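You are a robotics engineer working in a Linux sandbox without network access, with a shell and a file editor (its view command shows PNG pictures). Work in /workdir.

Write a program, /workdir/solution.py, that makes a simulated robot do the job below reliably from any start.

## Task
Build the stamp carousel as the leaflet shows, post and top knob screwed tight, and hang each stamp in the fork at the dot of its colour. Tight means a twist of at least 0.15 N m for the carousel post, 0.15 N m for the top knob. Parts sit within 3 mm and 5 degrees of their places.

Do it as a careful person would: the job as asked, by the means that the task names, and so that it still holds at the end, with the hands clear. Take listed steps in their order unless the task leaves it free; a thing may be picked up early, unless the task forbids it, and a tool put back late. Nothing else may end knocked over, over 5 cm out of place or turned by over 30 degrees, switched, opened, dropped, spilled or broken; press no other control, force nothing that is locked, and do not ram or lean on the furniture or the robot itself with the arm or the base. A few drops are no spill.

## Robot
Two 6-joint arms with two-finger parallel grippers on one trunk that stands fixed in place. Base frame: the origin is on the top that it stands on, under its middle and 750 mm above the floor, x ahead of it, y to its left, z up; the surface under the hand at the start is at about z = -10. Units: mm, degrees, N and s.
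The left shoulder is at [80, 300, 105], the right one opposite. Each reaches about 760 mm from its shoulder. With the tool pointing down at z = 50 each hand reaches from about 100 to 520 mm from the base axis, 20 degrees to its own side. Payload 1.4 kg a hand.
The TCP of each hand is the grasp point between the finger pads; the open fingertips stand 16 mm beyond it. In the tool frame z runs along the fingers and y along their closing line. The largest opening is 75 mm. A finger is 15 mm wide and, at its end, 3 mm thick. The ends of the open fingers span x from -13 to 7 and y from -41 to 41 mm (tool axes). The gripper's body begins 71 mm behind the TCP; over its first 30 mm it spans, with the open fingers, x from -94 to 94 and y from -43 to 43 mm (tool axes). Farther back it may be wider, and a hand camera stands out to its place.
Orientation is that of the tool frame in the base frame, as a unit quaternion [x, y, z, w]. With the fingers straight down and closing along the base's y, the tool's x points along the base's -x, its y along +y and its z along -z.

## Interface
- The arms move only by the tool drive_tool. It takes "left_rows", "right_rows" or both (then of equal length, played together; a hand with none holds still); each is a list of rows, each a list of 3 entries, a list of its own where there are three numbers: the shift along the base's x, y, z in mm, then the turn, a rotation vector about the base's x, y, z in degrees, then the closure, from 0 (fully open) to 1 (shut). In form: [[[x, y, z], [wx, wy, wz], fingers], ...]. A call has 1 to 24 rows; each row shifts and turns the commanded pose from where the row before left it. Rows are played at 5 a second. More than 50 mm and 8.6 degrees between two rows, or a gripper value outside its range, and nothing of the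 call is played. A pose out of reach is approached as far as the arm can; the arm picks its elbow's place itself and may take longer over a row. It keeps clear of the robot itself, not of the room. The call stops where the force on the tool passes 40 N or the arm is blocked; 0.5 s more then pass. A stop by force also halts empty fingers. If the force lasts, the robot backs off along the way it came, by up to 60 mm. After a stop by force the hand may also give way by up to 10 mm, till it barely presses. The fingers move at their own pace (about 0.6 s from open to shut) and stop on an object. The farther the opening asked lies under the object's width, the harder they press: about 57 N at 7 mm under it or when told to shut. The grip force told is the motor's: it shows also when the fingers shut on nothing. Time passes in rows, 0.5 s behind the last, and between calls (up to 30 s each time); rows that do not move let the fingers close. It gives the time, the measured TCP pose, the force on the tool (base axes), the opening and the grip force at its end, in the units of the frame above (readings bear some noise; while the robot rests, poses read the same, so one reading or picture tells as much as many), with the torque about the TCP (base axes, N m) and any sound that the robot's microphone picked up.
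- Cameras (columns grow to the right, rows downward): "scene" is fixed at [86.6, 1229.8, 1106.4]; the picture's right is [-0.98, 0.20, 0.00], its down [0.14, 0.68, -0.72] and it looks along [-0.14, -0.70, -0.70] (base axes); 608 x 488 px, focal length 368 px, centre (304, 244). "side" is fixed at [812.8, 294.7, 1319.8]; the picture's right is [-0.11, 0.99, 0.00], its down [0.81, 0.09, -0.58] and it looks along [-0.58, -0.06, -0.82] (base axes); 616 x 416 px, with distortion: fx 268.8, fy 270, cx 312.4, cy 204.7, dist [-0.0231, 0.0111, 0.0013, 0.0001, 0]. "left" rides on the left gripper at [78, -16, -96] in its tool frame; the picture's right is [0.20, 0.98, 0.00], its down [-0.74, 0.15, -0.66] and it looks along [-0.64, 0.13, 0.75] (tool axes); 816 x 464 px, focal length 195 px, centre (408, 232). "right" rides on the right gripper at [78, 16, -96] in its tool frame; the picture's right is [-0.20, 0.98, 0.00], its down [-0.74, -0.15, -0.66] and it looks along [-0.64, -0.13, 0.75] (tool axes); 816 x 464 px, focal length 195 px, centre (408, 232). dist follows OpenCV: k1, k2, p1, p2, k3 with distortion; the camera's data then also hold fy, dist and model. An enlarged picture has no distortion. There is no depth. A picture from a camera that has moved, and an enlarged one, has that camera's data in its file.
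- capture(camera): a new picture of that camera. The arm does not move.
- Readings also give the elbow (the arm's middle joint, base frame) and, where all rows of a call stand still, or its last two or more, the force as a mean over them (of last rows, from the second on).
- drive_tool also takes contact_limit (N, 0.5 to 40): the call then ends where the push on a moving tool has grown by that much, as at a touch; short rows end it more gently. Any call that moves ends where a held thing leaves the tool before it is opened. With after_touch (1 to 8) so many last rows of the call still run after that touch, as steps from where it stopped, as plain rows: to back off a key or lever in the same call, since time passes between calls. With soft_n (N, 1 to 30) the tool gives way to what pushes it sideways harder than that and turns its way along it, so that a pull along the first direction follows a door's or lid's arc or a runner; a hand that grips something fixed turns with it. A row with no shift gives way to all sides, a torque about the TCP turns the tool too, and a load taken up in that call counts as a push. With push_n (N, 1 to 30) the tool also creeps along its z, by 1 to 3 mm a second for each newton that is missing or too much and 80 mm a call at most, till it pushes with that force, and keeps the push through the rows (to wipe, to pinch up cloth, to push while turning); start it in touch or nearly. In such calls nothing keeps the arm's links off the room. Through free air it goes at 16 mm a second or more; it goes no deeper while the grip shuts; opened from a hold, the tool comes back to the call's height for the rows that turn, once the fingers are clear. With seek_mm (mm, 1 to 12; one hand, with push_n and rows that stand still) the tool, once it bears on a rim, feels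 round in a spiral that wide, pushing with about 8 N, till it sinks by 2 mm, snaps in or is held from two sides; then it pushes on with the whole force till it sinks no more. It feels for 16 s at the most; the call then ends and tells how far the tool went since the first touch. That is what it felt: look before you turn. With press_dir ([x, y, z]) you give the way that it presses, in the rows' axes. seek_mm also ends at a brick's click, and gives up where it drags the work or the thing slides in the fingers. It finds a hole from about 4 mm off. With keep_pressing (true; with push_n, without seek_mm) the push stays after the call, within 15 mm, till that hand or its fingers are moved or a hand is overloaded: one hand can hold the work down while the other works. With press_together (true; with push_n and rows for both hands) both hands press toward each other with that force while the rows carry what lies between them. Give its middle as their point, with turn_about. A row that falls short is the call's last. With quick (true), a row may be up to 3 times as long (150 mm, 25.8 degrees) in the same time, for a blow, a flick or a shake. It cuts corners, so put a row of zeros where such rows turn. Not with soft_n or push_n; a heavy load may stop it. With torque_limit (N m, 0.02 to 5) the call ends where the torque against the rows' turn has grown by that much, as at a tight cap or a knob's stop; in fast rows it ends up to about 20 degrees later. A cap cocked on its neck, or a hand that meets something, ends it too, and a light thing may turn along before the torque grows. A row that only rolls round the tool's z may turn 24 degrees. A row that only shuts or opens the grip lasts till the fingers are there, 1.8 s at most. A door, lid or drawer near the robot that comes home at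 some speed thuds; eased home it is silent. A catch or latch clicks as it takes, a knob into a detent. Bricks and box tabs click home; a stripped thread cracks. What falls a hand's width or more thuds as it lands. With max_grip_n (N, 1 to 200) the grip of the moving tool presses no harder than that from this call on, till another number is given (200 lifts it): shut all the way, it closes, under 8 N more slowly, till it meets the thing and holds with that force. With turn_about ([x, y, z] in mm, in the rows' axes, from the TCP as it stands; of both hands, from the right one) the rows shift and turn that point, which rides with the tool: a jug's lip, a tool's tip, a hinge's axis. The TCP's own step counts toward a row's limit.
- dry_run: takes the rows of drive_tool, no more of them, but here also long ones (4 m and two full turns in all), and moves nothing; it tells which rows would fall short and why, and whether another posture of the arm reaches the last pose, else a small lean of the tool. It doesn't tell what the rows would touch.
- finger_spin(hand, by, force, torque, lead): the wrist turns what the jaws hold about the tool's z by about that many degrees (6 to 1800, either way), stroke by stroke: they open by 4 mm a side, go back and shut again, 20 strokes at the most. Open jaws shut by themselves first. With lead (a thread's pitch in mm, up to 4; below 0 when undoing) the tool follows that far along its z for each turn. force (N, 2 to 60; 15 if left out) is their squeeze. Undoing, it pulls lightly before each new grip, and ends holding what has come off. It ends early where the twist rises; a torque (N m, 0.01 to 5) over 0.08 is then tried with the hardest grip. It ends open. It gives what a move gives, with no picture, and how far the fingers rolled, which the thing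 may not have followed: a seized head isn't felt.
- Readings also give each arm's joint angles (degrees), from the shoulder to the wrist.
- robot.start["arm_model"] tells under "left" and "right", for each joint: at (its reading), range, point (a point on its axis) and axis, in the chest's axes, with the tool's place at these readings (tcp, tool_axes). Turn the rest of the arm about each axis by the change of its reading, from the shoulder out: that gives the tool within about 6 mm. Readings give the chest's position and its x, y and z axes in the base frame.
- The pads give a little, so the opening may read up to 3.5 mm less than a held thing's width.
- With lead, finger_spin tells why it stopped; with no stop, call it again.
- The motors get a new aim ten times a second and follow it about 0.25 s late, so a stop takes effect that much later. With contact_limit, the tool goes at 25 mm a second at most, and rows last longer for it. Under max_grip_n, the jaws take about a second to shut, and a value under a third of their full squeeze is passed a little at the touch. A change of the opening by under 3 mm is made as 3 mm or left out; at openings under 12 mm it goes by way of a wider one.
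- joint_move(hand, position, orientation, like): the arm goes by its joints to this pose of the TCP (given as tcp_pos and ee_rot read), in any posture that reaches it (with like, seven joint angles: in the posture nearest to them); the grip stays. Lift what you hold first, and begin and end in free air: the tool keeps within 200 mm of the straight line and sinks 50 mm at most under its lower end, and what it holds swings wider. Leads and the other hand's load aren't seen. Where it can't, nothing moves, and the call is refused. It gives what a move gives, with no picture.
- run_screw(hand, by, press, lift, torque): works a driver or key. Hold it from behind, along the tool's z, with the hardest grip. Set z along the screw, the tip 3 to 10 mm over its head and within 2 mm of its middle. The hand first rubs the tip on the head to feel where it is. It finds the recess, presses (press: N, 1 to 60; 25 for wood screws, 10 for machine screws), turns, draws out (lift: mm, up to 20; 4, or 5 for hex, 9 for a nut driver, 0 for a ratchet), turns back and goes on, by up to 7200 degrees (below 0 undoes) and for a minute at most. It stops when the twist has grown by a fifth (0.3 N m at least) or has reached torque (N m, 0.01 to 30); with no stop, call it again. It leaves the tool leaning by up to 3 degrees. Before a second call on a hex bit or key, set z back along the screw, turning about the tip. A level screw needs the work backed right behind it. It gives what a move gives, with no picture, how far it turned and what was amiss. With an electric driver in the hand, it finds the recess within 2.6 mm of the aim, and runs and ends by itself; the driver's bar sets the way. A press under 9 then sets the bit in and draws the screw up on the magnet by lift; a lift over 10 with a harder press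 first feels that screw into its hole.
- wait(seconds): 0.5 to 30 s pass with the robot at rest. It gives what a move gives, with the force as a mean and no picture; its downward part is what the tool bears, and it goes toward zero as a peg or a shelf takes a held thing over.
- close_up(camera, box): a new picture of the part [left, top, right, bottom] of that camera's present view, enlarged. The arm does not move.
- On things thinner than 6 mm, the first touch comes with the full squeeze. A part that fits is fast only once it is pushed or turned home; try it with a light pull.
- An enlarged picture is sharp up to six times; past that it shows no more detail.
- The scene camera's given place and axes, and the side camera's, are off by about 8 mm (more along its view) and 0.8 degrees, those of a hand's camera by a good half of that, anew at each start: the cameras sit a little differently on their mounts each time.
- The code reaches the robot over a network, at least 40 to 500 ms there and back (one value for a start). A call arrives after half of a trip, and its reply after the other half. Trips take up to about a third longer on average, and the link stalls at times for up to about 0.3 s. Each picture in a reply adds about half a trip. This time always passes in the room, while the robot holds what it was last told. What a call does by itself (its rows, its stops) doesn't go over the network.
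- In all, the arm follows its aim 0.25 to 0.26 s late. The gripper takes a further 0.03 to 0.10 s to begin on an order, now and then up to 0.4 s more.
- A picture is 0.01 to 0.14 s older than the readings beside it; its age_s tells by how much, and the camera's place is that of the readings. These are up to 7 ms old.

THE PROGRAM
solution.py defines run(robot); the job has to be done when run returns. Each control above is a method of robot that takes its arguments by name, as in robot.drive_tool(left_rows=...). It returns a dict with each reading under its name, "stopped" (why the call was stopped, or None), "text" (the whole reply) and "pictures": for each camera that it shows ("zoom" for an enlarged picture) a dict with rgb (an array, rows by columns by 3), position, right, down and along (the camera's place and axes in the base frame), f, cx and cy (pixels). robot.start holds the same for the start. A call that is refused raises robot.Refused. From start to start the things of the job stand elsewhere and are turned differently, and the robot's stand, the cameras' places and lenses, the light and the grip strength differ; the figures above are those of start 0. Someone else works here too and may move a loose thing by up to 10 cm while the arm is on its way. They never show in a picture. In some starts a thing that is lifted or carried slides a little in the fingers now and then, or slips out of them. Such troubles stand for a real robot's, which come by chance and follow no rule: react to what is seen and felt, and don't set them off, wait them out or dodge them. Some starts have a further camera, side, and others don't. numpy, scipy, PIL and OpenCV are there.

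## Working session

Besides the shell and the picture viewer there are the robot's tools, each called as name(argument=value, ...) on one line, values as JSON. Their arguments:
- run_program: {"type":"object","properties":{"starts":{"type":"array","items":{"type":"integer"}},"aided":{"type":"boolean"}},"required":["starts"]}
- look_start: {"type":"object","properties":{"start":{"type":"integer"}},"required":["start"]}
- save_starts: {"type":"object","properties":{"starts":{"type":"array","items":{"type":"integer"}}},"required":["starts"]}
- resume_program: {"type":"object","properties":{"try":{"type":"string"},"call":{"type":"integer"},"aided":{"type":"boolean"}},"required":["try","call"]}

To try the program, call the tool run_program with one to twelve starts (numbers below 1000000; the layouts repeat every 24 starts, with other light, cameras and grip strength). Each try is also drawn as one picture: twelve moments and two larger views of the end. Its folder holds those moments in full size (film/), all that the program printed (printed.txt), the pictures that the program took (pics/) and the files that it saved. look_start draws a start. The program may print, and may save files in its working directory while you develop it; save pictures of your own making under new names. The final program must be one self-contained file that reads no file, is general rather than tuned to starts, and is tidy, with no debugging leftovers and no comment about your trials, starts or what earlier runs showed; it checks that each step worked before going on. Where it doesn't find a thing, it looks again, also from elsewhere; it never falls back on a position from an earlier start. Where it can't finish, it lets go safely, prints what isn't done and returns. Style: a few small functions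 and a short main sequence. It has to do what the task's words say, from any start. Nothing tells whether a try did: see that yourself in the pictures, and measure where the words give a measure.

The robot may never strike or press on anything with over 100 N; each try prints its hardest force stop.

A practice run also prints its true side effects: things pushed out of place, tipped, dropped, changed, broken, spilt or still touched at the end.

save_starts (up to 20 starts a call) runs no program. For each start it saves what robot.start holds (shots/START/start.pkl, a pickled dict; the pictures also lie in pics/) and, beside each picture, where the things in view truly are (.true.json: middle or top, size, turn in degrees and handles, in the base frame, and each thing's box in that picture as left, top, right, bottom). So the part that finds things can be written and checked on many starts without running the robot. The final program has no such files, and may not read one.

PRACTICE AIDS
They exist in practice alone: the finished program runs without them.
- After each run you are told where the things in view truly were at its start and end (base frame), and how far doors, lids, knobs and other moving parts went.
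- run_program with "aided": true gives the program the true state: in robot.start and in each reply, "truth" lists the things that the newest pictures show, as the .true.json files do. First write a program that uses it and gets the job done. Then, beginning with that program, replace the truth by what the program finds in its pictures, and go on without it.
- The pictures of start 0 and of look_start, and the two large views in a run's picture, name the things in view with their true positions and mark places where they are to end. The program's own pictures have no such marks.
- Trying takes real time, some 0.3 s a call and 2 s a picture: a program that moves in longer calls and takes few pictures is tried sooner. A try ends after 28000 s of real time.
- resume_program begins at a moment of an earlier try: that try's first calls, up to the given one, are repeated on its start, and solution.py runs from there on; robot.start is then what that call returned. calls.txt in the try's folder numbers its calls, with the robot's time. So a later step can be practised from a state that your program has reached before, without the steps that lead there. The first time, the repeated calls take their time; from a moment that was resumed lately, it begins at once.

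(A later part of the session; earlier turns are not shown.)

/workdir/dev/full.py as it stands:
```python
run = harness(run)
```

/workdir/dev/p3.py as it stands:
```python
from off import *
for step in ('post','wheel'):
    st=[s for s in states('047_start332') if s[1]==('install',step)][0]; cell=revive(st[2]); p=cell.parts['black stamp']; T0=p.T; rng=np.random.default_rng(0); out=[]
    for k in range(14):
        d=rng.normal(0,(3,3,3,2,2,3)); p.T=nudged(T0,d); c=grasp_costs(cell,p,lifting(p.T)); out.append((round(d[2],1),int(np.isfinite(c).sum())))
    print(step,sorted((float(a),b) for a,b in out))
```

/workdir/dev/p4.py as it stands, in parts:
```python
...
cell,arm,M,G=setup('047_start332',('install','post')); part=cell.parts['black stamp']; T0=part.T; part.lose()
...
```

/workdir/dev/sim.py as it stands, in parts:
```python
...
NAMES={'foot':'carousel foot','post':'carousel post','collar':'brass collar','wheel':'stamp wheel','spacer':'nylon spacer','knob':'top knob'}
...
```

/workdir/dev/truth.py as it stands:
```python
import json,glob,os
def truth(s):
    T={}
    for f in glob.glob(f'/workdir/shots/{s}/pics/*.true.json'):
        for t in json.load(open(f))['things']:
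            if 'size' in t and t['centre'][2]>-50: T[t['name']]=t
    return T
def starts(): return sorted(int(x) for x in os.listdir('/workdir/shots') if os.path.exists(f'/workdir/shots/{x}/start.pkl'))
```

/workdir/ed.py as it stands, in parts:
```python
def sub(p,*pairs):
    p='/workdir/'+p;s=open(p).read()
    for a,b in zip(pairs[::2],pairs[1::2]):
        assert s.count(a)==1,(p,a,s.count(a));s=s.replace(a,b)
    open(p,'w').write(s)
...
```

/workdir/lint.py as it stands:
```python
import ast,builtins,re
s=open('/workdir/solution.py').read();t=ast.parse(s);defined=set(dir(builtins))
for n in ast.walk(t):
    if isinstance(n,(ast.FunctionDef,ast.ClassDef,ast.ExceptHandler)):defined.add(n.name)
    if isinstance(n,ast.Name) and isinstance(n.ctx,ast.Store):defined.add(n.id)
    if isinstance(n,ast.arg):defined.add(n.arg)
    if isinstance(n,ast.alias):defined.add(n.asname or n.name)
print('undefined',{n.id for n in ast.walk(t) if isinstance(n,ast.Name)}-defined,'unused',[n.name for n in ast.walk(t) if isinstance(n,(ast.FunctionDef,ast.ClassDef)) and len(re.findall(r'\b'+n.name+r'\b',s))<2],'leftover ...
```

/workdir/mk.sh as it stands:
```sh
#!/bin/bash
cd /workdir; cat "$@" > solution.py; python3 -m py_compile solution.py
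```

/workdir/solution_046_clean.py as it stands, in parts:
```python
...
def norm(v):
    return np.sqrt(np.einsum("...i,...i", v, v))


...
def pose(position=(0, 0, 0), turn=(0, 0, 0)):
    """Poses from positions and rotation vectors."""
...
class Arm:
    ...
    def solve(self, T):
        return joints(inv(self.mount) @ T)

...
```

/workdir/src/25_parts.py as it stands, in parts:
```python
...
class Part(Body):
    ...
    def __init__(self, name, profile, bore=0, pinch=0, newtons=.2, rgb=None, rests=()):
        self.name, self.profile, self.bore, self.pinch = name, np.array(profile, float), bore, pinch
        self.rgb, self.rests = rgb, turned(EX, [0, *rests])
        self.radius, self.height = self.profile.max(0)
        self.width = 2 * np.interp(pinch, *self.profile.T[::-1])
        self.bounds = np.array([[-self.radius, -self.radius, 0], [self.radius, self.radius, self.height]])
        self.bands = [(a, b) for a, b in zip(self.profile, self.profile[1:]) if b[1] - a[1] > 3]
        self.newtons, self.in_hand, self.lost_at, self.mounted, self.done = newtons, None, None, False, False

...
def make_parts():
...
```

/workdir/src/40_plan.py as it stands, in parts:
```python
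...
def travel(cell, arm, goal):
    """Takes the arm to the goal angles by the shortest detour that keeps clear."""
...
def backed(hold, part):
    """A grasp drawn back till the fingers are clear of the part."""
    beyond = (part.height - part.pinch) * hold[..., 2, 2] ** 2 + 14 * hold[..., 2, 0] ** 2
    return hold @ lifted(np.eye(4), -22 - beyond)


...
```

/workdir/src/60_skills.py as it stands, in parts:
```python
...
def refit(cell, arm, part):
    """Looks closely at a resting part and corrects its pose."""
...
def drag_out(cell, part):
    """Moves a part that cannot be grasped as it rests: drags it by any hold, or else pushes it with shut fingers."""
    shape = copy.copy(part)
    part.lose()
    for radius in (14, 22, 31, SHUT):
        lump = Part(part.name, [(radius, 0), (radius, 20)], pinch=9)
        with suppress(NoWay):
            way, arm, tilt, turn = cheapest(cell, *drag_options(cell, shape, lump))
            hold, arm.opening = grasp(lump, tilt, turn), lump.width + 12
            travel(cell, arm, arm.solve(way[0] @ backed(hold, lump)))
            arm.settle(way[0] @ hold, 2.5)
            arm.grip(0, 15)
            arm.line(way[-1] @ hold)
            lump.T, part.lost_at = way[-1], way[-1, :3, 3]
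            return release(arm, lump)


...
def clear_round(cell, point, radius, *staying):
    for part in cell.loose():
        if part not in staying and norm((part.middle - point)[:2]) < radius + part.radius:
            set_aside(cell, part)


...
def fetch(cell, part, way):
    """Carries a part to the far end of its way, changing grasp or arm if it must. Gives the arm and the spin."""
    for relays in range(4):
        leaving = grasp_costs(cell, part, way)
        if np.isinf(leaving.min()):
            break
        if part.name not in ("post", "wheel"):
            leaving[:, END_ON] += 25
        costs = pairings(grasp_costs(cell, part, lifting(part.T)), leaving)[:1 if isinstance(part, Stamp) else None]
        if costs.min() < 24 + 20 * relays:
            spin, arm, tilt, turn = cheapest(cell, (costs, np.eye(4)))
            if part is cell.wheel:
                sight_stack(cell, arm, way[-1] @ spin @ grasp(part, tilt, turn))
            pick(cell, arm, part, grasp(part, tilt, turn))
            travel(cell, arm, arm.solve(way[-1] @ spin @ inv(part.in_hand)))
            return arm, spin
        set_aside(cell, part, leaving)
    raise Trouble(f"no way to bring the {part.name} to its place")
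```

View /tmp/m.png

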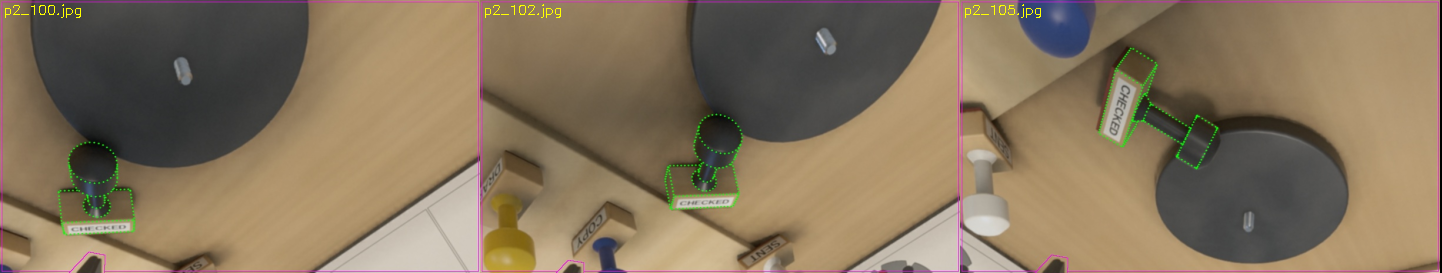

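```bash
cd /workdir; python3 - <<'E'
from ed import *
sub('src/25_parts.py','''        self.bands = [(a, b) for a, b in zip(self.profile, self.profile[1:]) if b[1] - a[1] > 3]
''','''        steps = zip(self.profile, self.profile[1:])
        self.bands = [(a, b) for a, b in steps if b[1] - a[1] > max(3, abs(b[0] - a[0]))]
''')
sub('src/60_skills.py','''            travel(cell, arm, arm.solve(way[0] @ backed(hold, lump)))
''','''            travel(cell, arm, arm.solve(way[0] @ backed(hold, lump)))
            with suppress(Trouble):
                expected = shape.middle
                refit(cell, arm, shape)
                way = pose(shape.middle - expected) @ way
''')
sub('src/70_build.py','''    if part is cell.wheel:
        clear_round(cell, foot.middle, part.radius + 10, part)
''','''    if not cell.wheel.mounted:
        clear_round(cell, foot.middle, cell.wheel.radius + 10, part, cell.parts["collar"], cell.wheel)
''')
E
cd dev; python3 - <<'E'
from off import *
for n,p in make_parts().items():
    old=[(a, b) for a, b in zip(p.profile, p.profile[1:]) if b[1] - a[1] > 3]
    if len(old)!=len(p.bands): print(n,len(old),len(p.bands))
E
python3 p3.py; python3 p4.py | tail -3; cat sim.py | head -60
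```

```text
foot 3 2
post [(-3.7, 32), (-2.2, 28), (-2.1, 27), (-0.5, 39), (-0.4, 47), (0.6, 32), (0.8, 36), (1.1, 30), (1.3, 50), (1.9, 25), (1.9, 46), (2.4, 58), (5.2, 52), (5.5, 50)]
wheel [(-3.7, 19), (-2.2, 15), (-2.1, 9), (-0.5, 20), (-0.4, 20), (0.6, 8), (0.8, 19), (1.1, 10), (1.3, 23), (1.9, 10), (1.9, 20), (2.4, 31), (5.2, 21), (5.5, 22)]
[98, 100] 1.17/75 0.88/86 0.64/1 0.62/0 [239.  86.  10.] [239.  85.  11.] 16 25.299376123617893
[100, 102] 1.22/74 0.78/88 0.75/84 0.73/77 [237.  82.   7.] [239.  85.  11.] 15 24.286418454195335
[102, 105] 1.30/76 0.91/81 0.82/86 0.82/94 [251.  85.   0.] [239.  85.  11.] 2 50.73823080837202
"""planner-only simulation on true layouts"""
from off import *
import off,traceback
from truth import truth,starts
NAMES={'foot':'carousel foot','post':'carousel post','collar':'brass collar','wheel':'stamp wheel','spacer':'nylon spacer','knob':'top knob'}
class Rob: pass
def drive(s,aims,pace=1.,rest=4,**o):
    s.motors=s.aim=np.array(aims[-1]);s.gap=s.opening if s.opening else getattr(s,'w',0);s.gn=o.get('max_grip_n',getattr(s,'gn',200));s.twist=.1 if s.gn<100 else .5
    if s.load:s.load.T=s.tool@s.load.in_hand
Arm.drive=drive;Arm.lead=lambda s,q,sense,press=0:0*q+1e-6*sense
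Arm.settle=lambda s,g,t=0:s.follow(s.solve(g)[None])
for f in('refit','refit_stack','measure_load','check_seat'):setattr(off,f,lambda *a,**k:1)
off.lower=lambda arm,T,s=0:arm.follow(arm.solve(T@inv(arm.load.in_hand))[None]) or True
out=[];_r=off.reach_for;_s=off.set_aside;_t=off.travel
def rf(cell,arm,part,hold):
    arm.w=part.width;r=_r(cell,arm,part,hold);out.append(f"{arm.name[0].upper()}{180-np.degrees(np.arctan2(-hold[2,0],hold[2,2]))%360:.0f}");return r
off.reach_for=rf
def sa(cell,part,*a):out.append('('+part.name[:3]);_s(cell,part,*a);out.append(')')
off.set_aside=sa
_d=off.drag_out
def dg(cell,part):
    T=part.T;out.append('DRAG');W=[];ch=off.cheapest
    def spy(*a):r=ch(*a);W.append(r[0]);return r
    off.cheapest=spy
    for a in cell.arms:a.w=30
    try:_d(cell,part)
    finally:part.T=T;off.cheapest=ch
    if not W or abs(part.lost_at-W[-1][-1,:3,3]).max()>1:return
    d=W[-1][-1,:3,3]-W[-1][0,:3,3];part.T=pose(d*(1,1,0))@T;out.append(str(d[:2].round().astype(int)));raise Dragged
class Dragged(Exception):pass
off.drag_out=dg
def do(cell,p):
    for _ in range(4):
        try:return install(cell,p)
        except Dragged:pass
    raise Trouble('drags')
def make(s):
    T=truth(s);rob=Rob();rob.start=pickle.load(open(f'/workdir/shots/{s}/start.pkl','rb'));cell=Cell(rob);rng=np.random.default_rng(s)
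    z0=T['carousel foot']['foot_top_z'][0]
    for n,p in cell.parts.items():
        t=T.get(NAMES.get(n)) or next((t for m,t in T.items() if m.endswith('stamp') and n.endswith('stamp') and m.split()[0]==n.split()[0]),None)
        if not t:continue
        if s%24==11 and n=='post':rng=np.random.default_rng(59);rng.choice([-1,1])
        ax=(EY if t['tilt']>90 and 'stamp' in n else EX)*rng.choice([-1,1])
        p.T=turned(EZ,t['yaw']-90*(n=='wheel'),np.array(t['centre'])-z0*EZ)@turned(ax,t['tilt'])@pose(-p.height/2*EZ)
    K=cell.parts['wheel'].T@turned(EZ,90);K[2,3]=8;y=bearing(K[:3,0]);y=min((-90,-139,180,-180),key=lambda a:abs(a-y))
    cell.boards=[Board(230,270,K@pose((18.5,-26,0))),Board(150,250,K@pose((473.5,-38,0)))]
    D=turned(EZ,y,apply(K,(268,-40,-8)));cell.desk=Board(1200,800,D);cell.walls=[Box((0,-2000,0),(500,2000,2000),D@turned(EZ,a)@pose(d*EX)) for a,d in((90,400),(180,600))]
    L=T.get('carousel leaflet');cell.fixtures.append(Leaflet((turned(EZ,L['yaw'],(*L['centre'][:2],0))@pose(-96.5*EY) if L else D@pose((0,190,0)))@turned(EX,63.3)))
    cell.parts['foot'].mounted=True
    for a in cell.arms:
        a.calibration[3,2]=-z0
        if a.name=='left' or cell.parts['foot'].T[1,3]<60:a.ready=True;a.berth=PARKED;a.motors=PARKED.copy()
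    return cell
if __name__=='__main__':
  for s in [int(x) for x in sys.argv[1:]] or starts():
    cell=make(s);out.clear();t0=time.time()
    for n in [*SEATS,*(c+' stamp' for c in HANGING_ORDER)]:
        p=cell.parts[n];out.append(' '+n[:3]+':')
        if p.T is None:continue
```

```bash
cd /workdir/dev; tail -5 sim.py; cat simall.sh; nproc; ls ../shots | sort -n | tr '\n' ' '; python3 - <<'E'
from sim import *
print()
for s in starts():
    T=truth(s); d={}
    for k,n in NAMES.items():
        t=T.get(n)
        if t: c=np.array(t['centre']); d[k]=(c[:2].astype(int).tolist(),int(min(norm(c[:2]-(60,300)),norm(c[:2]-(60,-300)))))
    if max(v[1] for v in d.values())>690: print(s,s%24,T['carousel foot']['foot_top_z'][0],d)
E
```

```text
            out.append(f'!!{e} {[x.name for x in traceback.extract_tb(e.__traceback__)][2:]}')
            if n in SEATS:break
            for a in cell.arms:a.load=None;a.motors=a.berth.copy()
            p.T=None
    print(s,''.join(out),f'{time.time()-t0:.0f}s',flush=True)
a=("$@"); h=$((${#a[@]}/2)); export OMP_NUM_THREADS=1 OPENBLAS_NUM_THREADS=1
(python3 sim.py ${a[@]:0:$h} > /tmp/a.txt 2>&1 &  python3 sim.py ${a[@]:$h} >/tmp/b.txt 2>&1; wait); cat /tmp/a.txt /tmp/b.txt | sed -E 's/ [a-z@]+:([LR](0|8|16|24|32|-12))?( |$)/ /g; s/ [a-z@]+:([LR](0|8|16|24|32|-12))?( |$)/ /g; s/ [a-z@]+:([LR](0|8|16|24|32|-12))?( |$)/ /g;s/ [a-z@]+:([LR](0|8|16|24|32|-12))?( |$)/ /g;s/ [a-z@]+:([LR](0|8|16|24|32|-12))?( |$)/ /g'
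2
0 1 2 3 4 5 6 7 8 9 11 12 13 14 15 16 17 18 19 20 21 22 23 24 25 26 27 28 29 30 31 32 33 35 36 37 38 39 41 42 43 44 45 46 47 48 49 50 51 52 53 54 55 56 57 59 60 67 71 73 74 76 77 78 91 95 97 98 100 101 102 115 119 121 122 124 125 
23 23 -1.0 {'foot': ([570, 47], 569), 'post': ([702, -68], 682), 'collar': ([677, 81], 654), 'wheel': ([801, 29], 789), 'spacer': ([869, 204], 814), 'knob': ([791, 322], 731)}
26 2 -1.0 {'foot': ([467, -69], 467), 'post': ([611, -167], 566), 'collar': ([577, -69], 566), 'wheel': ([749, -35], 738), 'spacer': ([734, 262], 675), 'knob': ([832, 172], 782)}
28 4 -8.0 {'foot': ([569, -47], 568), 'post': ([701, -191], 650), 'collar': ([693, -77], 671), 'wheel': ([812, -108], 776), 'spacer': ([905, 148], 858), 'knob': ([814, 8], 808)}
76 4 -9.0 {'foot': ([569, -47], 568), 'post': ([701, -191], 650), 'collar': ([693, -77], 671), 'wheel': ([812, -108], 776), 'spacer': ([905, 148], 858), 'knob': ([814, 8], 808)}
95 23 0.0 {'foot': ([570, 47], 569), 'post': ([702, -68], 682), 'collar': ([677, 81], 654), 'wheel': ([801, 29], 789), 'spacer': ([869, 204], 814), 'knob': ([791, 322], 731)}
119 23 0.0 {'foot': ([570, 47], 569), 'post': ([702, -68], 682), 'collar': ([677, 81], 654), 'wheel': ([801, 29], 789), 'spacer': ([869, 204], 814), 'knob': ([791, 322], 731)}
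124 4 -7.0 {'foot': ([569, -47], 568), 'post': ([701, -191], 650), 'collar': ([693, -77], 671), 'wheel': ([812, -108], 776), 'spacer': ([905, 148], 858), 'knob': ([814, 8], 808)}
```

```bash
cd /workdir/dev; timeout 560 bash simall.sh 0 1 2 3 4 5 6 7 8 9 11 12 13 14 15 16 17 18 19 20 21 22 2>&1 | cut -c1-200
```

```text
The post is tightened with 0.40 N m.
The knob is tightened with 0.40 N m.
0  pos:(bluL0)(posL105)L55L0 kno:L16L0 yel:(blaL8)L8 gre:(greL-90)(greL-55)L8 11s
The post is tightened with 0.40 N m.
The knob is tightened with 0.40 N m.
1  pos:(bluR8)R-55R8 kno:R40R16 yel:(whiR8)R8 5s
The post is tightened with 0.40 N m.
The knob is tightened with 0.40 N m.
2  pos:(posL-70)R62R24 spa:(spaL-12)R24 kno:R48R24 yel:(whiR8)R8 whi:(whiR0)R24 pur:(purR70)R48 13s
The post is tightened with 0.40 N m.
The knob is tightened with 0.40 N m.
3  pos:L32L16 kno:L16L24 gre:(bluL8)L24 pur:(purL24)L16 4s
The post is tightened with 0.40 N m.
The knob is tightened with 0.40 N m.
4  pos:(blaR8)R24R8 kno:R16R8 4s
The post is tightened with 0.40 N m.
The knob is tightened with 0.40 N m.
5  pos:(bluR8)(blaR8)R24R0 kno:R32R16 yel:(whiR8)R8 6s
The post is tightened with 0.40 N m.
The knob is tightened with 0.40 N m.
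6  pos:L16R24 kno:L24R40 ora:(oraR0)L16 7s
The post is tightened with 0.40 N m.
The knob is tightened with 0.40 N m.
7  pos:L24L0 kno:L16L16 yel:(blaL8)L8 3s
The post is tightened with 0.40 N m.
The knob is tightened with 0.40 N m.
8  pos:L16L0 kno:L16L0 yel:(whiL8)L8 gre:(bluL8)L8 4s
The post is tightened with 0.40 N m.
The knob is tightened with 0.40 N m.
9  pos:(bluL8)(whiL8)(posL120)L62L8 whe:L40 kno:L24L24 5s
The post is tightened with 0.40 N m.
The knob is tightened with 0.40 N m.
11  pos:(posL-90)L-55L8 kno:L16L24 gre:(bluL8)L16 4s
The post is tightened with 0.40 N m.
The knob is tightened with 0.40 N m.
12  pos:(whiL-70)L24L16 kno:L16L24 gre:(bluL8)L16 whi:(whiL-40)L16 9s
The post is tightened with 0.40 N m.
The knob is tightened with 0.40 N m.
13  pos:(blaL8)(posL80)L55L16 kno:L16L24 ora:(oraL0)L16 whi:(whiL-55)L24 7s
The post is tightened with 0.40 N m.
The knob is tightened with 0.40 N m.
14  pos:(blaL8)L-55L8 kno:L16L24 gre:(bluL8)L16 whi:(whiL16)L16 5s
The post is tightened with 0.40 N m.
The knob is tightened with 0.40 N m.
15  pos:L-55L8 kno:L16L16 gre:(blaL8)L8 8s
The post is tightened with 0.40 N m.
The knob is tightened with 0.40 N m.
16  pos:(blaL8)L24L8 kno:L16L24 3s
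The post is tightened with 0.40 N m.
The knob is tightened with 0.40 N m.
17  pos:(posL105)L55L0 kno:L16L16 4s
The post is tightened with 0.40 N m.
The knob is tightened with 0.40 N m.
18  pos:(blaL8)L24L16 kno:L16L24 gre:(greL32)L16 ora:(oraL-40)L16 5s
The post is tightened with 0.40 N m.
The knob is tightened with 0.40 N m.
19  pos:R16R0 kno:R48R0 yel:(bluR8)R0 ora:(oraR-70)(oraR-40)R8 8s
The post is tightened with 0.40 N m.
The knob is tightened with 0.40 N m.
20  pos:(blaL-25)L16L0 kno:L16L0 whi:(whiL24)L8 pur:(purL-90)(purL-40)L8 8s
The post is tightened with 0.40 N m.
The knob is tightened with 0.40 N m.
21  pos:(bluL8)L32L8 kno:L32L24 red:(redL105)L48 5s
The post is tightened with 0.40 N m.
The knob is tightened with 0.40 N m.
22  pos:(blaL8)L32L24 kno:L16L24 gre:(bluL8)(greL-55)L8 6s
```

```bash
cd /workdir; ./mk.sh src/*.py; python3 lint.py; ./mk.sh src/*.py dev/rec.py dev/aid.py dev/full.py; df -h /workdir | tail -1
```

```text
undefined set() unused ['run'] leftovers []
/dev/vda        252G   16G   66G  20% /
```

run_program(starts=[332,334,342,343,344,345,347,348,349,350,351,352], aided=true)

```text
start 332: the program ran to its end; ended at 1892 s after 697 calls; force stops 0; side effects: none; picture: runs/048_start332/film.png
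truly, at the start (base frame, mm): carousel foot middle [304.0, 177.0, 11.0], turned 140.0 degrees; brass collar middle [384.0, 295.0, 11.0], turned 73.0 degrees; red urgent stamp middle [163.0, -37.0, 35.0], turned -10.0 degrees; blue copy stamp middle [182.0, 78.0, 35.0], turned -137.0 degrees; green paid stamp middle [207.0, -62.0, 35.0], turned -137.0 degrees; yellow draft stamp middle [141.0, 122.0, 35.0], turned -137.0 degrees; purple filed stamp middle [85.0, -45.0, 8.0], turned -21.0 degrees; white sent stamp middle [298.0, 24.0, 33.0], turned -172.0 degrees; orange void stamp middle [-46.0, 160.0, 27.0], turned -24.0 degrees; black checked stamp middle [250.0, 117.0, 14.0], turned -12.0 degrees; stamp wheel middle [536.0, 307.0, 15.0], turned -136.0 degrees; nylon spacer middle [457.0, 509.0, 2.0], turned -118.0 degrees; carousel post middle [518.0, 170.0, 56.0], turned -136.0 degrees; top knob middle [503.0, 447.0, 18.0], turned -127.0 degrees; carousel parts board middle [505.0, 313.0, 7.0], turned -136.0 degrees; carousel leaflet middle [531.0, -29.0, 130.0], turned -139.0 degrees
truly, at the end (base frame, mm): carousel foot middle [304.0, 177.0, 11.0], turned 140.0 degrees; brass collar middle [304.0, 178.0, 71.0], turned 40.0 degrees; red urgent stamp middle [290.0, 244.0, 68.0], turned -169.0 degrees; blue copy stamp middle [247.0, 215.0, 68.0], turned -123.0 degrees; green paid stamp middle [238.0, 164.0, 68.0], turned -78.0 degrees; yellow draft stamp middle [266.0, 120.0, 68.0], turned -33.0 degrees; purple filed stamp middle [318.0, 112.0, 68.0], turned 13.0 degrees; white sent stamp middle [360.0, 142.0, 68.0], turned 57.0 degrees; orange void stamp middle [369.0, 192.0, 68.0], turned 101.0 degrees; black checked stamp middle [341.0, 235.0, 68.0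], turned 146.0 degrees; stamp wheel middle [304.0, 178.0, 86.0], turned -168.0 degrees; nylon spacer middle [304.0, 177.0, 100.0], turned -180.0 degrees; carousel post middle [304.0, 177.0, 64.0], turned -152.0 degrees; top knob middle [304.0, 177.0, 118.0], turned -173.0 degrees; carousel parts board middle [505.0, 313.0, 7.0], turned -136.0 degrees; carousel leaflet middle [531.0, -29.0, 130.0], turned -139.0 degrees
The post is tightened with 0.30 N m.
The knob is tightened with 0.63 N m.
The carousel is built and all stamps hang.

start 334: the program ran to its end; ended at 2352 s after 933 calls; force stops 0; side effects: none; picture: runs/048_start334/film.png
truly, at the start (base frame, mm): carousel foot middle [425.0, 148.0, 6.0], turned 130.0 degrees; brass collar middle [490.0, 236.0, 3.0], turned -115.0 degrees; red urgent stamp middle [232.0, -39.0, 30.0], turned -139.0 degrees; blue copy stamp middle [303.0, 123.0, 22.0], turned 40.0 degrees; green paid stamp middle [223.0, -146.0, 3.0], turned -33.0 degrees; yellow draft stamp middle [220.0, 83.0, 30.0], turned 23.0 degrees; purple filed stamp middle [173.0, -21.0, 30.0], turned 62.0 degrees; white sent stamp middle [317.0, -28.0, 30.0], turned 172.0 degrees; orange void stamp middle [55.0, 120.0, 22.0], turned -34.0 degrees; black checked stamp middle [346.0, 68.0, 22.0], turned -176.0 degrees; stamp wheel middle [631.0, 286.0, 9.0], turned -139.0 degrees; nylon spacer middle [491.0, 496.0, -3.0], turned 64.0 degrees; carousel post middle [605.0, 150.0, 51.0], turned -139.0 degrees; top knob middle [548.0, 380.0, 12.0], turned 133.0 degrees; carousel parts board middle [600.0, 294.0, 1.0], turned -139.0 degrees; stamp board middle [241.0, 9.0, -4.0], turned -139.0 degrees
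truly, at the end (base frame, mm): carousel foot middle [425.0, 149.0, 6.0], turned 129.0 degrees; brass collar middle [426.0, 149.0, 65.0], turned -63.0 degrees; red urgent stamp middle [413.0, 216.0, 63.0], turned -170.0 degrees; blue copy stamp middle [370.0, 187.0, 63.0], turned -125.0 degrees; green paid stamp middle [357.0, 137.0, 63.0], turned -80.0 degrees; yellow draft stamp middle [387.0, 93.0, 63.0], turned -33.0 degrees; purple filed stamp middle [437.0, 82.0, 63.0], turned 12.0 degrees; white sent stamp middle [481.0, 110.0, 63.0], turned 55.0 degrees; orange void stamp middle [492.0, 161.0, 63.0], turned 99.0 degrees; black checked stamp middle [463.0, 204.0, 63.0], turned 144.0 degrees; stamp wheel middle [425.0, 149.0, 80.0], turned -170.0 degrees; nylon spacer middle [425.0, 149.0, 95.0], turned 14.0 degrees; carousel post middle [425.0, 149.0, 59.0], turned -151.0 degrees; top knob middle [425.0, 149.0, 113.0], turned 87.0 degrees; stamp board middle [241.0, 9.0, -4.0], turned -139.0 degrees; carousel leaflet middle [578.0, -69.0, 124.0], turned -137.0 degrees
The post is tightened with 0.30 N m.
Setback with the collar: stopped in row 5 (left hand): the held thing left the tool; the commanded pose is now the measured one
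Setback with the collar: the collar is not where it was
The knob is tightened with 0.44 N m.
Setback with the green stamp: no grasp within reach
The carousel is built and all stamps hang.

start 342: the program ran to its end; ended at 2322 s after 798 calls; force stops 0; side effects: none; picture: runs/048_start342/film.png
truly, at the start (base frame, mm): carousel foot middle [381.0, -17.0, 5.0], turned 46.0 degrees; brass collar middle [431.0, 128.0, 2.0], turned 5.0 degrees; red urgent stamp middle [351.0, -245.0, 29.0], turned -94.0 degrees; blue copy stamp middle [297.0, -164.0, 29.0], turned -94.0 degrees; green paid stamp middle [429.0, -240.0, 29.0], turned 102.0 degrees; yellow draft stamp middle [237.0, -160.0, 29.0], turned -94.0 degrees; purple filed stamp middle [301.0, -277.0, 29.0], turned -173.0 degrees; white sent stamp middle [439.0, -182.0, 29.0], turned 97.0 degrees; orange void stamp middle [145.0, -213.0, 21.0], turned 6.0 degrees; black checked stamp middle [344.0, -172.0, 29.0], turned 120.0 degrees; stamp wheel middle [407.0, 271.0, 8.0], turned -97.0 degrees; carousel post middle [479.0, 154.0, 50.0], turned -97.0 degrees; top knob middle [161.0, 383.0, 3.0], turned -51.0 degrees; carousel parts board middle [379.0, 256.0, 0.0], turned -97.0 degrees; stamp board middle [324.0, -204.0, -5.0], turned -94.0 degrees; carousel leaflet middle [625.0, -48.0, 124.0], turned -95.0 degrees
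truly, at the end (base frame, mm): carousel foot middle [380.0, -16.0, 5.0], turned 44.0 degrees; brass collar middle [379.0, -16.0, 65.0], turned 13.0 degrees; red urgent stamp middle [318.0, 15.0, 62.0], turned -118.0 degrees; blue copy stamp middle [315.0, -37.0, 62.0], turned -72.0 degrees; green paid stamp middle [349.0, -76.0, 62.0], turned -28.0 degrees; yellow draft stamp middle [400.0, -80.0, 62.0], turned 18.0 degrees; purple filed stamp middle [439.0, -46.0, 62.0], turned 63.0 degrees; white sent stamp middle [443.0, 5.0, 62.0], turned 108.0 degrees; orange void stamp middle [409.0, 44.0, 62.0], turned 158.0 degrees; black checked stamp middle [357.0, 49.0, 62.0], turned -163.0 degrees; stamp wheel middle [379.0, -16.0, 80.0], turned -117.0 degrees; nylon spacer middle [379.0, -16.0, 94.0], turned -176.0 degrees; carousel post middle [380.0, -16.0, 58.0], turned -129.0 degrees; top knob middle [380.0, -16.0, 112.0], turned -55.0 degrees; carousel parts board middle [379.0, 256.0, 0.0], turned -97.0 degrees; stamp board middle [324.0, -205.0, -5.0], turned -94.0 degrees
The post is tightened with 0.28 N m.
The knob is tightened with 0.47 N m.
Setback with the white stamp: the white stamp does not sit right
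The carousel is built and all stamps hang.

start 343: the program ran to its end; ended at 1970 s after 709 calls; force stops 0; side effects: none; picture: runs/048_start343/film.png
truly, at the start (base frame, mm): carousel foot middle [370.0, 164.0, 12.0], turned 63.0 degrees; brass collar middle [445.0, 259.0, 12.0], turned -120.0 degrees; red urgent stamp middle [179.0, -6.0, 36.0], turned -139.0 degrees; blue copy stamp middle [196.0, 89.0, 36.0], turned -139.0 degrees; green paid stamp middle [230.0, -58.0, 36.0], turned -175.0 degrees; yellow draft stamp middle [157.0, 134.0, 36.0], turned -139.0 degrees; purple filed stamp middle [151.0, 33.0, 36.0], turned -54.0 degrees; white sent stamp middle [273.0, -26.0, 36.0], turned -25.0 degrees; orange void stamp middle [55.0, 89.0, 36.0], turned 176.0 degrees; black checked stamp middle [302.0, 61.0, 28.0], turned 124.0 degrees; stamp wheel middle [573.0, 310.0, 16.0], turned -136.0 degrees; nylon spacer middle [471.0, 500.0, 3.0], turned 70.0 degrees; carousel post middle [556.0, 173.0, 57.0], turned -136.0 degrees; top knob middle [532.0, 480.0, 19.0], turned 32.0 degrees; carousel parts board middle [542.0, 316.0, 8.0], turned -136.0 degrees; carousel leaflet middle [537.0, -37.0, 131.0], turned -139.0 degrees
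truly, at the end (base frame, mm): carousel foot middle [370.0, 164.0, 12.0], turned 63.0 degrees; brass collar middle [370.0, 164.0, 72.0], turned -131.0 degrees; red urgent stamp middle [358.0, 231.0, 69.0], turned -169.0 degrees; blue copy stamp middle [312.0, 204.0, 69.0], turned -121.0 degrees; green paid stamp middle [303.0, 152.0, 69.0], turned -80.0 degrees; yellow draft stamp middle [330.0, 107.0, 69.0], turned -33.0 degrees; purple filed stamp middle [381.0, 96.0, 69.0], turned 11.0 degrees; white sent stamp middle [425.0, 124.0, 69.0], turned 54.0 degrees; orange void stamp middle [436.0, 176.0, 69.0], turned 100.0 degrees; black checked stamp middle [409.0, 220.0, 69.0], turned 144.0 degrees; stamp wheel middle [370.0, 164.0, 87.0], turned -170.0 degrees; nylon spacer middle [370.0, 164.0, 101.0], turned 5.0 degrees; carousel post middle [370.0, 164.0, 65.0], turned -134.0 degrees; top knob middle [370.0, 164.0, 119.0], turned -59.0 degrees; carousel parts board middle [542.0, 315.0, 8.0], turned -136.0 degrees; carousel leaflet middle [537.0, -37.0, 131.0], turned -139.0 degrees
truly, parts that move: desktop drawer slides from 0 (shut) to 200 (open) mm: 200 at the start, 200 to 200 on the way, 200 at the end
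The post is tightened with 0.32 N m.
Setback with the collar: the collar is not where it was
The knob is tightened with 0.49 N m.
The carousel is built and all stamps hang.

start 344: the program ran to its end; ended at 1922 s after 625 calls; force stops 0; side effects: none; picture: runs/048_start344/film.png
truly, at the start (base frame, mm): carousel foot middle [319.0, 211.0, 9.0], turned 168.0 degrees; brass collar middle [357.0, 369.0, 9.0], turned -133.0 degrees; red urgent stamp middle [154.0, -22.0, 33.0], turned -48.0 degrees; blue copy stamp middle [202.0, 151.0, 25.0], turned 128.0 degrees; green paid stamp middle [213.0, -60.0, 33.0], turned -133.0 degrees; yellow draft stamp middle [132.0, 118.0, 33.0], turned -133.0 degrees; purple filed stamp middle [125.0, 22.0, 33.0], turned -133.0 degrees; white sent stamp middle [297.0, 66.0, 25.0], turned -89.0 degrees; orange void stamp middle [-21.0, 129.0, 25.0], turned -21.0 degrees; black checked stamp middle [197.0, 11.0, 33.0], turned 63.0 degrees; stamp wheel middle [520.0, 353.0, 13.0], turned -133.0 degrees; nylon spacer middle [439.0, 479.0, 8.0], turned 13.0 degrees; carousel post middle [510.0, 215.0, 54.0], turned -133.0 degrees; top knob middle [397.0, 525.0, 8.0], turned -160.0 degrees; carousel parts board middle [488.0, 357.0, 5.0], turned -133.0 degrees; carousel leaflet middle [514.0, -16.0, 128.0], turned -130.0 degrees
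truly, at the end (base frame, mm): carousel foot middle [318.0, 211.0, 9.0], turned 167.0 degrees; brass collar middle [319.0, 211.0, 69.0], turned -168.0 degrees; red urgent stamp middle [284.0, 270.0, 66.0], turned -149.0 degrees; blue copy stamp middle [253.0, 227.0, 66.0], turned -103.0 degrees; green paid stamp middle [258.0, 176.0, 66.0], turned -60.0 degrees; yellow draft stamp middle [301.0, 145.0, 66.0], turned -13.0 degrees; purple filed stamp middle [352.0, 153.0, 66.0], turned 30.0 degrees; white sent stamp middle [384.0, 194.0, 66.0], turned 76.0 degrees; orange void stamp middle [376.0, 246.0, 66.0], turned 120.0 degrees; black checked stamp middle [334.0, 276.0, 66.0], turned 165.0 degrees; stamp wheel middle [318.0, 211.0, 84.0], turned -149.0 degrees; nylon spacer middle [319.0, 211.0, 98.0], turned -34.0 degrees; carousel post middle [318.0, 211.0, 62.0], turned -133.0 degrees; top knob middle [318.0, 211.0, 116.0], turned 154.0 degrees; carousel parts board middle [488.0, 358.0, 5.0], turned -133.0 degrees; carousel leaflet middle [514.0, -16.0, 128.0], turned -130.0 degrees
truly, parts that move: desktop drawer slides from 0 (shut) to 200 (open) mm: 200 at the start, 200 to 200 on the way, 200 at the end
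The post is tightened with 0.33 N m.
The knob is tightened with 0.60 N m.
The carousel is built and all stamps hang.

start 345: the program ran to its end; ended at 2090 s after 706 calls; force stops 0; side effects: none; picture: runs/048_start345/film.png
truly, at the start (base frame, mm): carousel foot middle [393.0, 160.0, 11.0], turned -148.0 degrees; brass collar middle [506.0, 178.0, 2.0], turned 87.0 degrees; red urgent stamp middle [204.0, -50.0, 35.0], turned 143.0 degrees; blue copy stamp middle [301.0, 112.0, 27.0], turned 152.0 degrees; green paid stamp middle [271.0, -105.0, 35.0], turned 58.0 degrees; yellow draft stamp middle [222.0, 97.0, 35.0], turned -141.0 degrees; purple filed stamp middle [183.0, 12.0, 35.0], turned 26.0 degrees; white sent stamp middle [337.0, 61.0, 27.0], turned 120.0 degrees; orange void stamp middle [54.0, 145.0, 27.0], turned 4.0 degrees; black checked stamp middle [250.0, 38.0, 35.0], turned -176.0 degrees; stamp wheel middle [653.0, 278.0, 14.0], turned -138.0 degrees; nylon spacer middle [548.0, 497.0, 2.0], turned 13.0 degrees; carousel post middle [574.0, 121.0, 6.0], turned 48.0 degrees; top knob middle [596.0, 417.0, 17.0], turned -136.0 degrees; carousel parts board middle [622.0, 285.0, 6.0], turned -138.0 degrees; stamp board middle [250.0, 4.0, 1.0], turned -141.0 degrees
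truly, at the end (base frame, mm): carousel foot middle [392.0, 160.0, 11.0], turned -148.0 degrees; brass collar middle [392.0, 160.0, 71.0], turned 88.0 degrees; red urgent stamp middle [349.0, 213.0, 68.0], turned -141.0 degrees; blue copy stamp middle [324.0, 168.0, 68.0], turned -96.0 degrees; green paid stamp middle [340.0, 119.0, 68.0], turned -50.0 degrees; yellow draft stamp middle [385.0, 94.0, 68.0], turned -6.0 degrees; purple filed stamp middle [434.0, 108.0, 68.0], turned 39.0 degrees; white sent stamp middle [459.0, 153.0, 68.0], turned 84.0 degrees; orange void stamp middle [445.0, 203.0, 68.0], turned 128.0 degrees; black checked stamp middle [399.0, 228.0, 68.0], turned 172.0 degrees; stamp wheel middle [392.0, 161.0, 86.0], turned -141.0 degrees; nylon spacer middle [392.0, 160.0, 100.0], turned -27.0 degrees; carousel post middle [392.0, 160.0, 64.0], turned 130.0 degrees; top knob middle [392.0, 160.0, 118.0], turned -167.0 degrees; stamp board middle [250.0, 4.0, 1.0], turned -141.0 degrees; carousel leaflet middle [596.0, -87.0, 130.0], turned -141.0 degrees
The post is tightened with 0.42 N m.
The knob is tightened with 0.51 N m.
The carousel is built and all stamps hang.

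start 347: the program ran to its end; ended at 2515 s after 934 calls; force stops 0; side effects: none; picture: runs/048_start347/film.png
truly, at the start (base frame, mm): carousel foot middle [369.0, 111.0, 11.0], turned 88.0 degrees; brass collar middle [515.0, 137.0, 10.0], turned 25.0 degrees; red urgent stamp middle [161.0, -73.0, 35.0], turned 130.0 degrees; blue copy stamp middle [221.0, 51.0, 35.0], turned 107.0 degrees; green paid stamp middle [216.0, -103.0, 35.0], turned -141.0 degrees; yellow draft stamp middle [163.0, 85.0, 35.0], turned -141.0 degrees; purple filed stamp middle [120.0, -29.0, 35.0], turned 94.0 degrees; white sent stamp middle [256.0, -63.0, 35.0], turned -14.0 degrees; orange void stamp middle [31.0, 127.0, 27.0], turned -17.0 degrees; black checked stamp middle [238.0, -9.0, 35.0], turned -141.0 degrees; stamp wheel middle [581.0, 258.0, 14.0], turned -141.0 degrees; nylon spacer middle [499.0, 491.0, 2.0], turned 52.0 degrees; carousel post middle [566.0, 53.0, 6.0], turned 130.0 degrees; top knob middle [498.0, 376.0, 17.0], turned 102.0 degrees; carousel parts board middle [551.0, 267.0, 6.0], turned -141.0 degrees; carousel leaflet middle [546.0, -98.0, 130.0], turned -142.0 degrees
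truly, at the end (base frame, mm): carousel foot middle [368.0, 114.0, 11.0], turned 84.0 degrees; red urgent stamp middle [301.0, 109.0, 68.0], turned -86.0 degrees; blue copy stamp middle [324.0, 64.0, 68.0], turned -40.0 degrees; green paid stamp middle [373.0, 46.0, 68.0], turned 5.0 degrees; yellow draft stamp middle [419.0, 71.0, 68.0], turned 48.0 degrees; purple filed stamp middle [435.0, 120.0, 68.0], turned 93.0 degrees; white sent stamp middle [412.0, 166.0, 68.0], turned 139.0 degrees; orange void stamp middle [362.0, 181.0, 68.0], turned -176.0 degrees; black checked stamp middle [317.0, 159.0, 68.0], turned -130.0 degrees; stamp wheel middle [368.0, 115.0, 86.0], turned -86.0 degrees; nylon spacer middle [368.0, 114.0, 100.0], turned 24.0 degrees; carousel post middle [368.0, 114.0, 64.0], turned 7.0 degrees; top knob middle [368.0, 114.0, 118.0], turned 59.0 degrees; carousel parts board middle [549.0, 248.0, 6.0], turned -136.0 degrees; carousel leaflet middle [547.0, -100.0, 130.0], turned -142.0 degrees; stamp board middle [189.0, -9.0, 1.0], turned -141.0 degrees
Setback with the post: stopped in row 6 (left hand): the held thing left the tool; the commanded pose is now the measured one
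Setback with the post: no grasp within reach
The post is tightened with 0.30 N m.
Setback with the wheel: stopped in row 5 (left hand): the held thing left the tool; the commanded pose is now the measured one
Setback with the knob: the knob is not where it was
The knob is tightened with 0.48 N m.
The carousel is built and all stamps hang.

start 348: the program ran to its end; ended at 1838 s after 667 calls; force stops 0; side effects: none; picture: runs/048_start348/film.png
truly, at the start (base frame, mm): carousel foot middle [373.0, 113.0, 9.0], turned -59.0 degrees; brass collar middle [418.0, 327.0, 9.0], turned -147.0 degrees; red urgent stamp middle [174.0, -28.0, 33.0], turned -141.0 degrees; blue copy stamp middle [224.0, 86.0, 33.0], turned 26.0 degrees; green paid stamp middle [212.0, -74.0, 33.0], turned -141.0 degrees; yellow draft stamp middle [157.0, 113.0, 33.0], turned -141.0 degrees; purple filed stamp middle [136.0, 18.0, 33.0], turned -141.0 degrees; white sent stamp middle [338.0, 14.0, 6.0], turned 144.0 degrees; orange void stamp middle [-4.0, 96.0, 25.0], turned 158.0 degrees; black checked stamp middle [210.0, 15.0, 33.0], turned 53.0 degrees; stamp wheel middle [572.0, 270.0, 13.0], turned -147.0 degrees; nylon spacer middle [498.0, 380.0, 8.0], turned -147.0 degrees; carousel post middle [528.0, 139.0, 54.0], turned -147.0 degrees; top knob middle [449.0, 462.0, 8.0], turned 171.0 degrees; carousel parts board middle [542.0, 282.0, 5.0], turned -147.0 degrees; carousel leaflet middle [539.0, -63.0, 128.0], turned -141.0 degrees
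truly, at the end (base frame, mm): carousel foot middle [373.0, 115.0, 9.0], turned -61.0 degrees; brass collar middle [373.0, 114.0, 69.0], turned 180.0 degrees; red urgent stamp middle [384.0, 182.0, 66.0], turned 171.0 degrees; blue copy stamp middle [334.0, 170.0, 66.0], turned -146.0 degrees; green paid stamp middle [305.0, 128.0, 66.0], turned -100.0 degrees; yellow draft stamp middle [317.0, 76.0, 66.0], turned -54.0 degrees; purple filed stamp middle [360.0, 49.0, 66.0], turned -10.0 degrees; white sent stamp middle [410.0, 59.0, 66.0], turned 35.0 degrees; orange void stamp middle [438.0, 103.0, 66.0], turned 80.0 degrees; black checked stamp middle [427.0, 153.0, 66.0], turned 125.0 degrees; stamp wheel middle [372.0, 115.0, 84.0], turned 170.0 degrees; nylon spacer middle [372.0, 115.0, 98.0], turned 167.0 degrees; carousel post middle [373.0, 115.0, 62.0], turned -164.0 degrees; top knob middle [373.0, 115.0, 116.0], turned 121.0 degrees; carousel parts board middle [542.0, 282.0, 5.0], turned -147.0 degrees; carousel leaflet middle [539.0, -63.0, 128.0], turned -141.0 degrees
The post is tightened with 0.31 N m.
The knob is tightened with 0.56 N m.
The carousel is built and all stamps hang.

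start 349: the program ran to its end; ended at 2074 s after 738 calls; force stops 0; side effects: none; picture: runs/048_start349/film.png
truly, at the start (base frame, mm): carousel foot middle [400.0, 151.0, 9.0], turned -143.0 degrees; brass collar middle [503.0, 214.0, 9.0], turned 38.0 degrees; red urgent stamp middle [211.0, -51.0, 33.0], turned -138.0 degrees; blue copy stamp middle [227.0, 44.0, 33.0], turned -138.0 degrees; green paid stamp middle [233.0, -127.0, 33.0], turned 119.0 degrees; yellow draft stamp middle [272.0, 116.0, 25.0], turned 123.0 degrees; purple filed stamp middle [171.0, -7.0, 33.0], turned -138.0 degrees; white sent stamp middle [369.0, -5.0, 6.0], turned -71.0 degrees; orange void stamp middle [130.0, 38.0, 33.0], turned -138.0 degrees; black checked stamp middle [309.0, 70.0, 25.0], turned -155.0 degrees; stamp wheel middle [595.0, 285.0, 13.0], turned -138.0 degrees; nylon spacer middle [481.0, 363.0, 8.0], turned -138.0 degrees; carousel post middle [547.0, 114.0, 8.0], turned 20.0 degrees; top knob middle [465.0, 448.0, 8.0], turned -134.0 degrees; carousel parts board middle [564.0, 293.0, 5.0], turned -138.0 degrees; stamp board middle [219.0, -4.0, -1.0], turned -138.0 degrees
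truly, at the end (base frame, mm): carousel foot middle [400.0, 151.0, 9.0], turned -144.0 degrees; brass collar middle [400.0, 152.0, 69.0], turned 26.0 degrees; red urgent stamp middle [378.0, 216.0, 66.0], turned -163.0 degrees; blue copy stamp middle [339.0, 182.0, 66.0], turned -116.0 degrees; green paid stamp middle [335.0, 130.0, 66.0], turned -73.0 degrees; yellow draft stamp middle [369.0, 92.0, 66.0], turned -27.0 degrees; purple filed stamp middle [420.0, 86.0, 66.0], turned 19.0 degrees; white sent stamp middle [460.0, 121.0, 66.0], turned 63.0 degrees; orange void stamp middle [464.0, 173.0, 66.0], turned 108.0 degrees; black checked stamp middle [430.0, 212.0, 66.0], turned 152.0 degrees; stamp wheel middle [399.0, 152.0, 84.0], turned -162.0 degrees; nylon spacer middle [400.0, 152.0, 98.0], turned -166.0 degrees; carousel post middle [400.0, 151.0, 62.0], turned -148.0 degrees; top knob middle [400.0, 151.0, 116.0], turned 178.0 degrees; stamp board middle [219.0, -4.0, -1.0], turned -138.0 degrees; carousel parts board middle [564.0, 293.0, 5.0], turned -138.0 degrees
truly, parts that move: desktop drawer slides from 0 (shut) to 200 (open) mm: 200 at the start, 200 to 200 on the way, 200 at the end
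The post is tightened with 0.32 N m.
The knob is tightened with 0.61 N m.
The carousel is built and all stamps hang.

start 350: the program ran to its end; ended at 2432 s after 815 calls; force stops 0; side effects: none; picture: runs/048_start350/film.png
truly, at the start (base frame, mm): carousel foot middle [352.0, 97.0, 14.0], turned -43.0 degrees; brass collar middle [493.0, 240.0, 13.0], turned -44.0 degrees; red urgent stamp middle [214.0, -61.0, 38.0], turned 61.0 degrees; blue copy stamp middle [240.0, 22.0, 38.0], turned -180.0 degrees; green paid stamp middle [275.0, -97.0, 38.0], turned -133.0 degrees; yellow draft stamp middle [195.0, 82.0, 38.0], turned -133.0 degrees; purple filed stamp middle [176.0, -28.0, 38.0], turned 81.0 degrees; white sent stamp middle [419.0, -12.0, 30.0], turned -122.0 degrees; orange void stamp middle [73.0, 98.0, 30.0], turned 104.0 degrees; black checked stamp middle [297.0, -6.0, 38.0], turned 92.0 degrees; stamp wheel middle [585.0, 313.0, 17.0], turned -133.0 degrees; nylon spacer middle [482.0, 516.0, 4.0], turned -87.0 degrees; carousel post middle [550.0, 92.0, 8.0], turned -89.0 degrees; top knob middle [520.0, 472.0, 20.0], turned 114.0 degrees; carousel parts board middle [553.0, 318.0, 9.0], turned -133.0 degrees; stamp board middle [235.0, -8.0, 4.0], turned -133.0 degrees
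truly, at the end (base frame, mm): carousel foot middle [352.0, 99.0, 14.0], turned -46.0 degrees; red urgent stamp middle [317.0, 156.0, 71.0], turned -150.0 degrees; blue copy stamp middle [285.0, 116.0, 71.0], turned -105.0 degrees; green paid stamp middle [292.0, 64.0, 71.0], turned -59.0 degrees; yellow draft stamp middle [336.0, 32.0, 71.0], turned -13.0 degrees; purple filed stamp middle [387.0, 41.0, 71.0], turned 31.0 degrees; white sent stamp middle [417.0, 82.0, 71.0], turned 74.0 degrees; orange void stamp middle [410.0, 134.0, 71.0], turned 120.0 degrees; black checked stamp middle [368.0, 164.0, 71.0], turned 165.0 degrees; stamp wheel middle [352.0, 99.0, 88.0], turned -149.0 degrees; nylon spacer middle [352.0, 99.0, 103.0], turned -129.0 degrees; carousel post middle [352.0, 99.0, 67.0], turned -20.0 degrees; top knob middle [352.0, 99.0, 121.0], turned 65.0 degrees; stamp board middle [235.0, -8.0, 4.0], turned -133.0 degrees; carousel parts board middle [553.0, 317.0, 9.0], turned -133.0 degrees; carousel leaflet middle [591.0, -52.0, 132.0], turned -133.0 degrees
Setback with the post: stopped in row 7 (left hand): the held thing left the tool; the commanded pose is now the measured one
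The post is tightened with 0.34 N m.
The knob is tightened with 0.49 N m.
The carousel is built and all stamps hang.

start 351: the program ran to its end; ended at 1979 s after 782 calls; force stops 0; side effects: none; picture: runs/048_start351/film.png
truly, at the start (base frame, mm): carousel foot middle [350.0, 141.0, 9.0], turned -53.0 degrees; brass collar middle [351.0, 288.0, 0.0], turned -83.0 degrees; red urgent stamp middle [155.0, -11.0, 33.0], turned 33.0 degrees; blue copy stamp middle [174.0, 127.0, 33.0], turned -155.0 degrees; green paid stamp middle [195.0, -37.0, 33.0], turned -139.0 degrees; yellow draft stamp middle [135.0, 149.0, 33.0], turned -139.0 degrees; purple filed stamp middle [124.0, 47.0, 33.0], turned -69.0 degrees; white sent stamp middle [252.0, 12.0, 33.0], turned -139.0 degrees; orange void stamp middle [5.0, 139.0, 25.0], turned 179.0 degrees; black checked stamp middle [246.0, 75.0, 33.0], turned 116.0 degrees; stamp wheel middle [567.0, 346.0, 12.0], turned -132.0 degrees; nylon spacer middle [513.0, 498.0, 7.0], turned -19.0 degrees; carousel post middle [501.0, 180.0, 6.0], turned -179.0 degrees; top knob middle [476.0, 459.0, 15.0], turned -92.0 degrees; carousel parts board middle [536.0, 350.0, 4.0], turned -132.0 degrees; carousel leaflet middle [513.0, -27.0, 127.0], turned -139.0 degrees
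truly, at the end (base frame, mm): carousel foot middle [350.0, 142.0, 9.0], turned -55.0 degrees; brass collar middle [350.0, 142.0, 68.0], turned -101.0 degrees; red urgent stamp middle [391.0, 195.0, 66.0], turned 141.0 degrees; blue copy stamp middle [342.0, 209.0, 66.0], turned -173.0 degrees; green paid stamp middle [295.0, 184.0, 66.0], turned -128.0 degrees; yellow draft stamp middle [282.0, 133.0, 66.0], turned -82.0 degrees; purple filed stamp middle [308.0, 90.0, 66.0], turned -37.0 degrees; white sent stamp middle [358.0, 75.0, 66.0], turned 8.0 degrees; orange void stamp middle [403.0, 101.0, 66.0], turned 52.0 degrees; black checked stamp middle [416.0, 151.0, 66.0], turned 98.0 degrees; stamp wheel middle [350.0, 142.0, 83.0], turned 142.0 degrees; nylon spacer middle [350.0, 142.0, 97.0], turned -116.0 degrees; carousel post middle [350.0, 142.0, 61.0], turned 112.0 degrees; top knob middle [350.0, 142.0, 116.0], turned -156.0 degrees; carousel parts board middle [536.0, 349.0, 4.0], turned -132.0 degrees; carousel leaflet middle [513.0, -27.0, 127.0], turned -139.0 degrees
Setback with the post: the hand is blocked
The post is tightened with 0.25 N m.
Setback with the collar: the collar is not where it was
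The knob is tightened with 0.56 N m.
The carousel is built and all stamps hang.

start 352: the simulator could not run this start; take another
```

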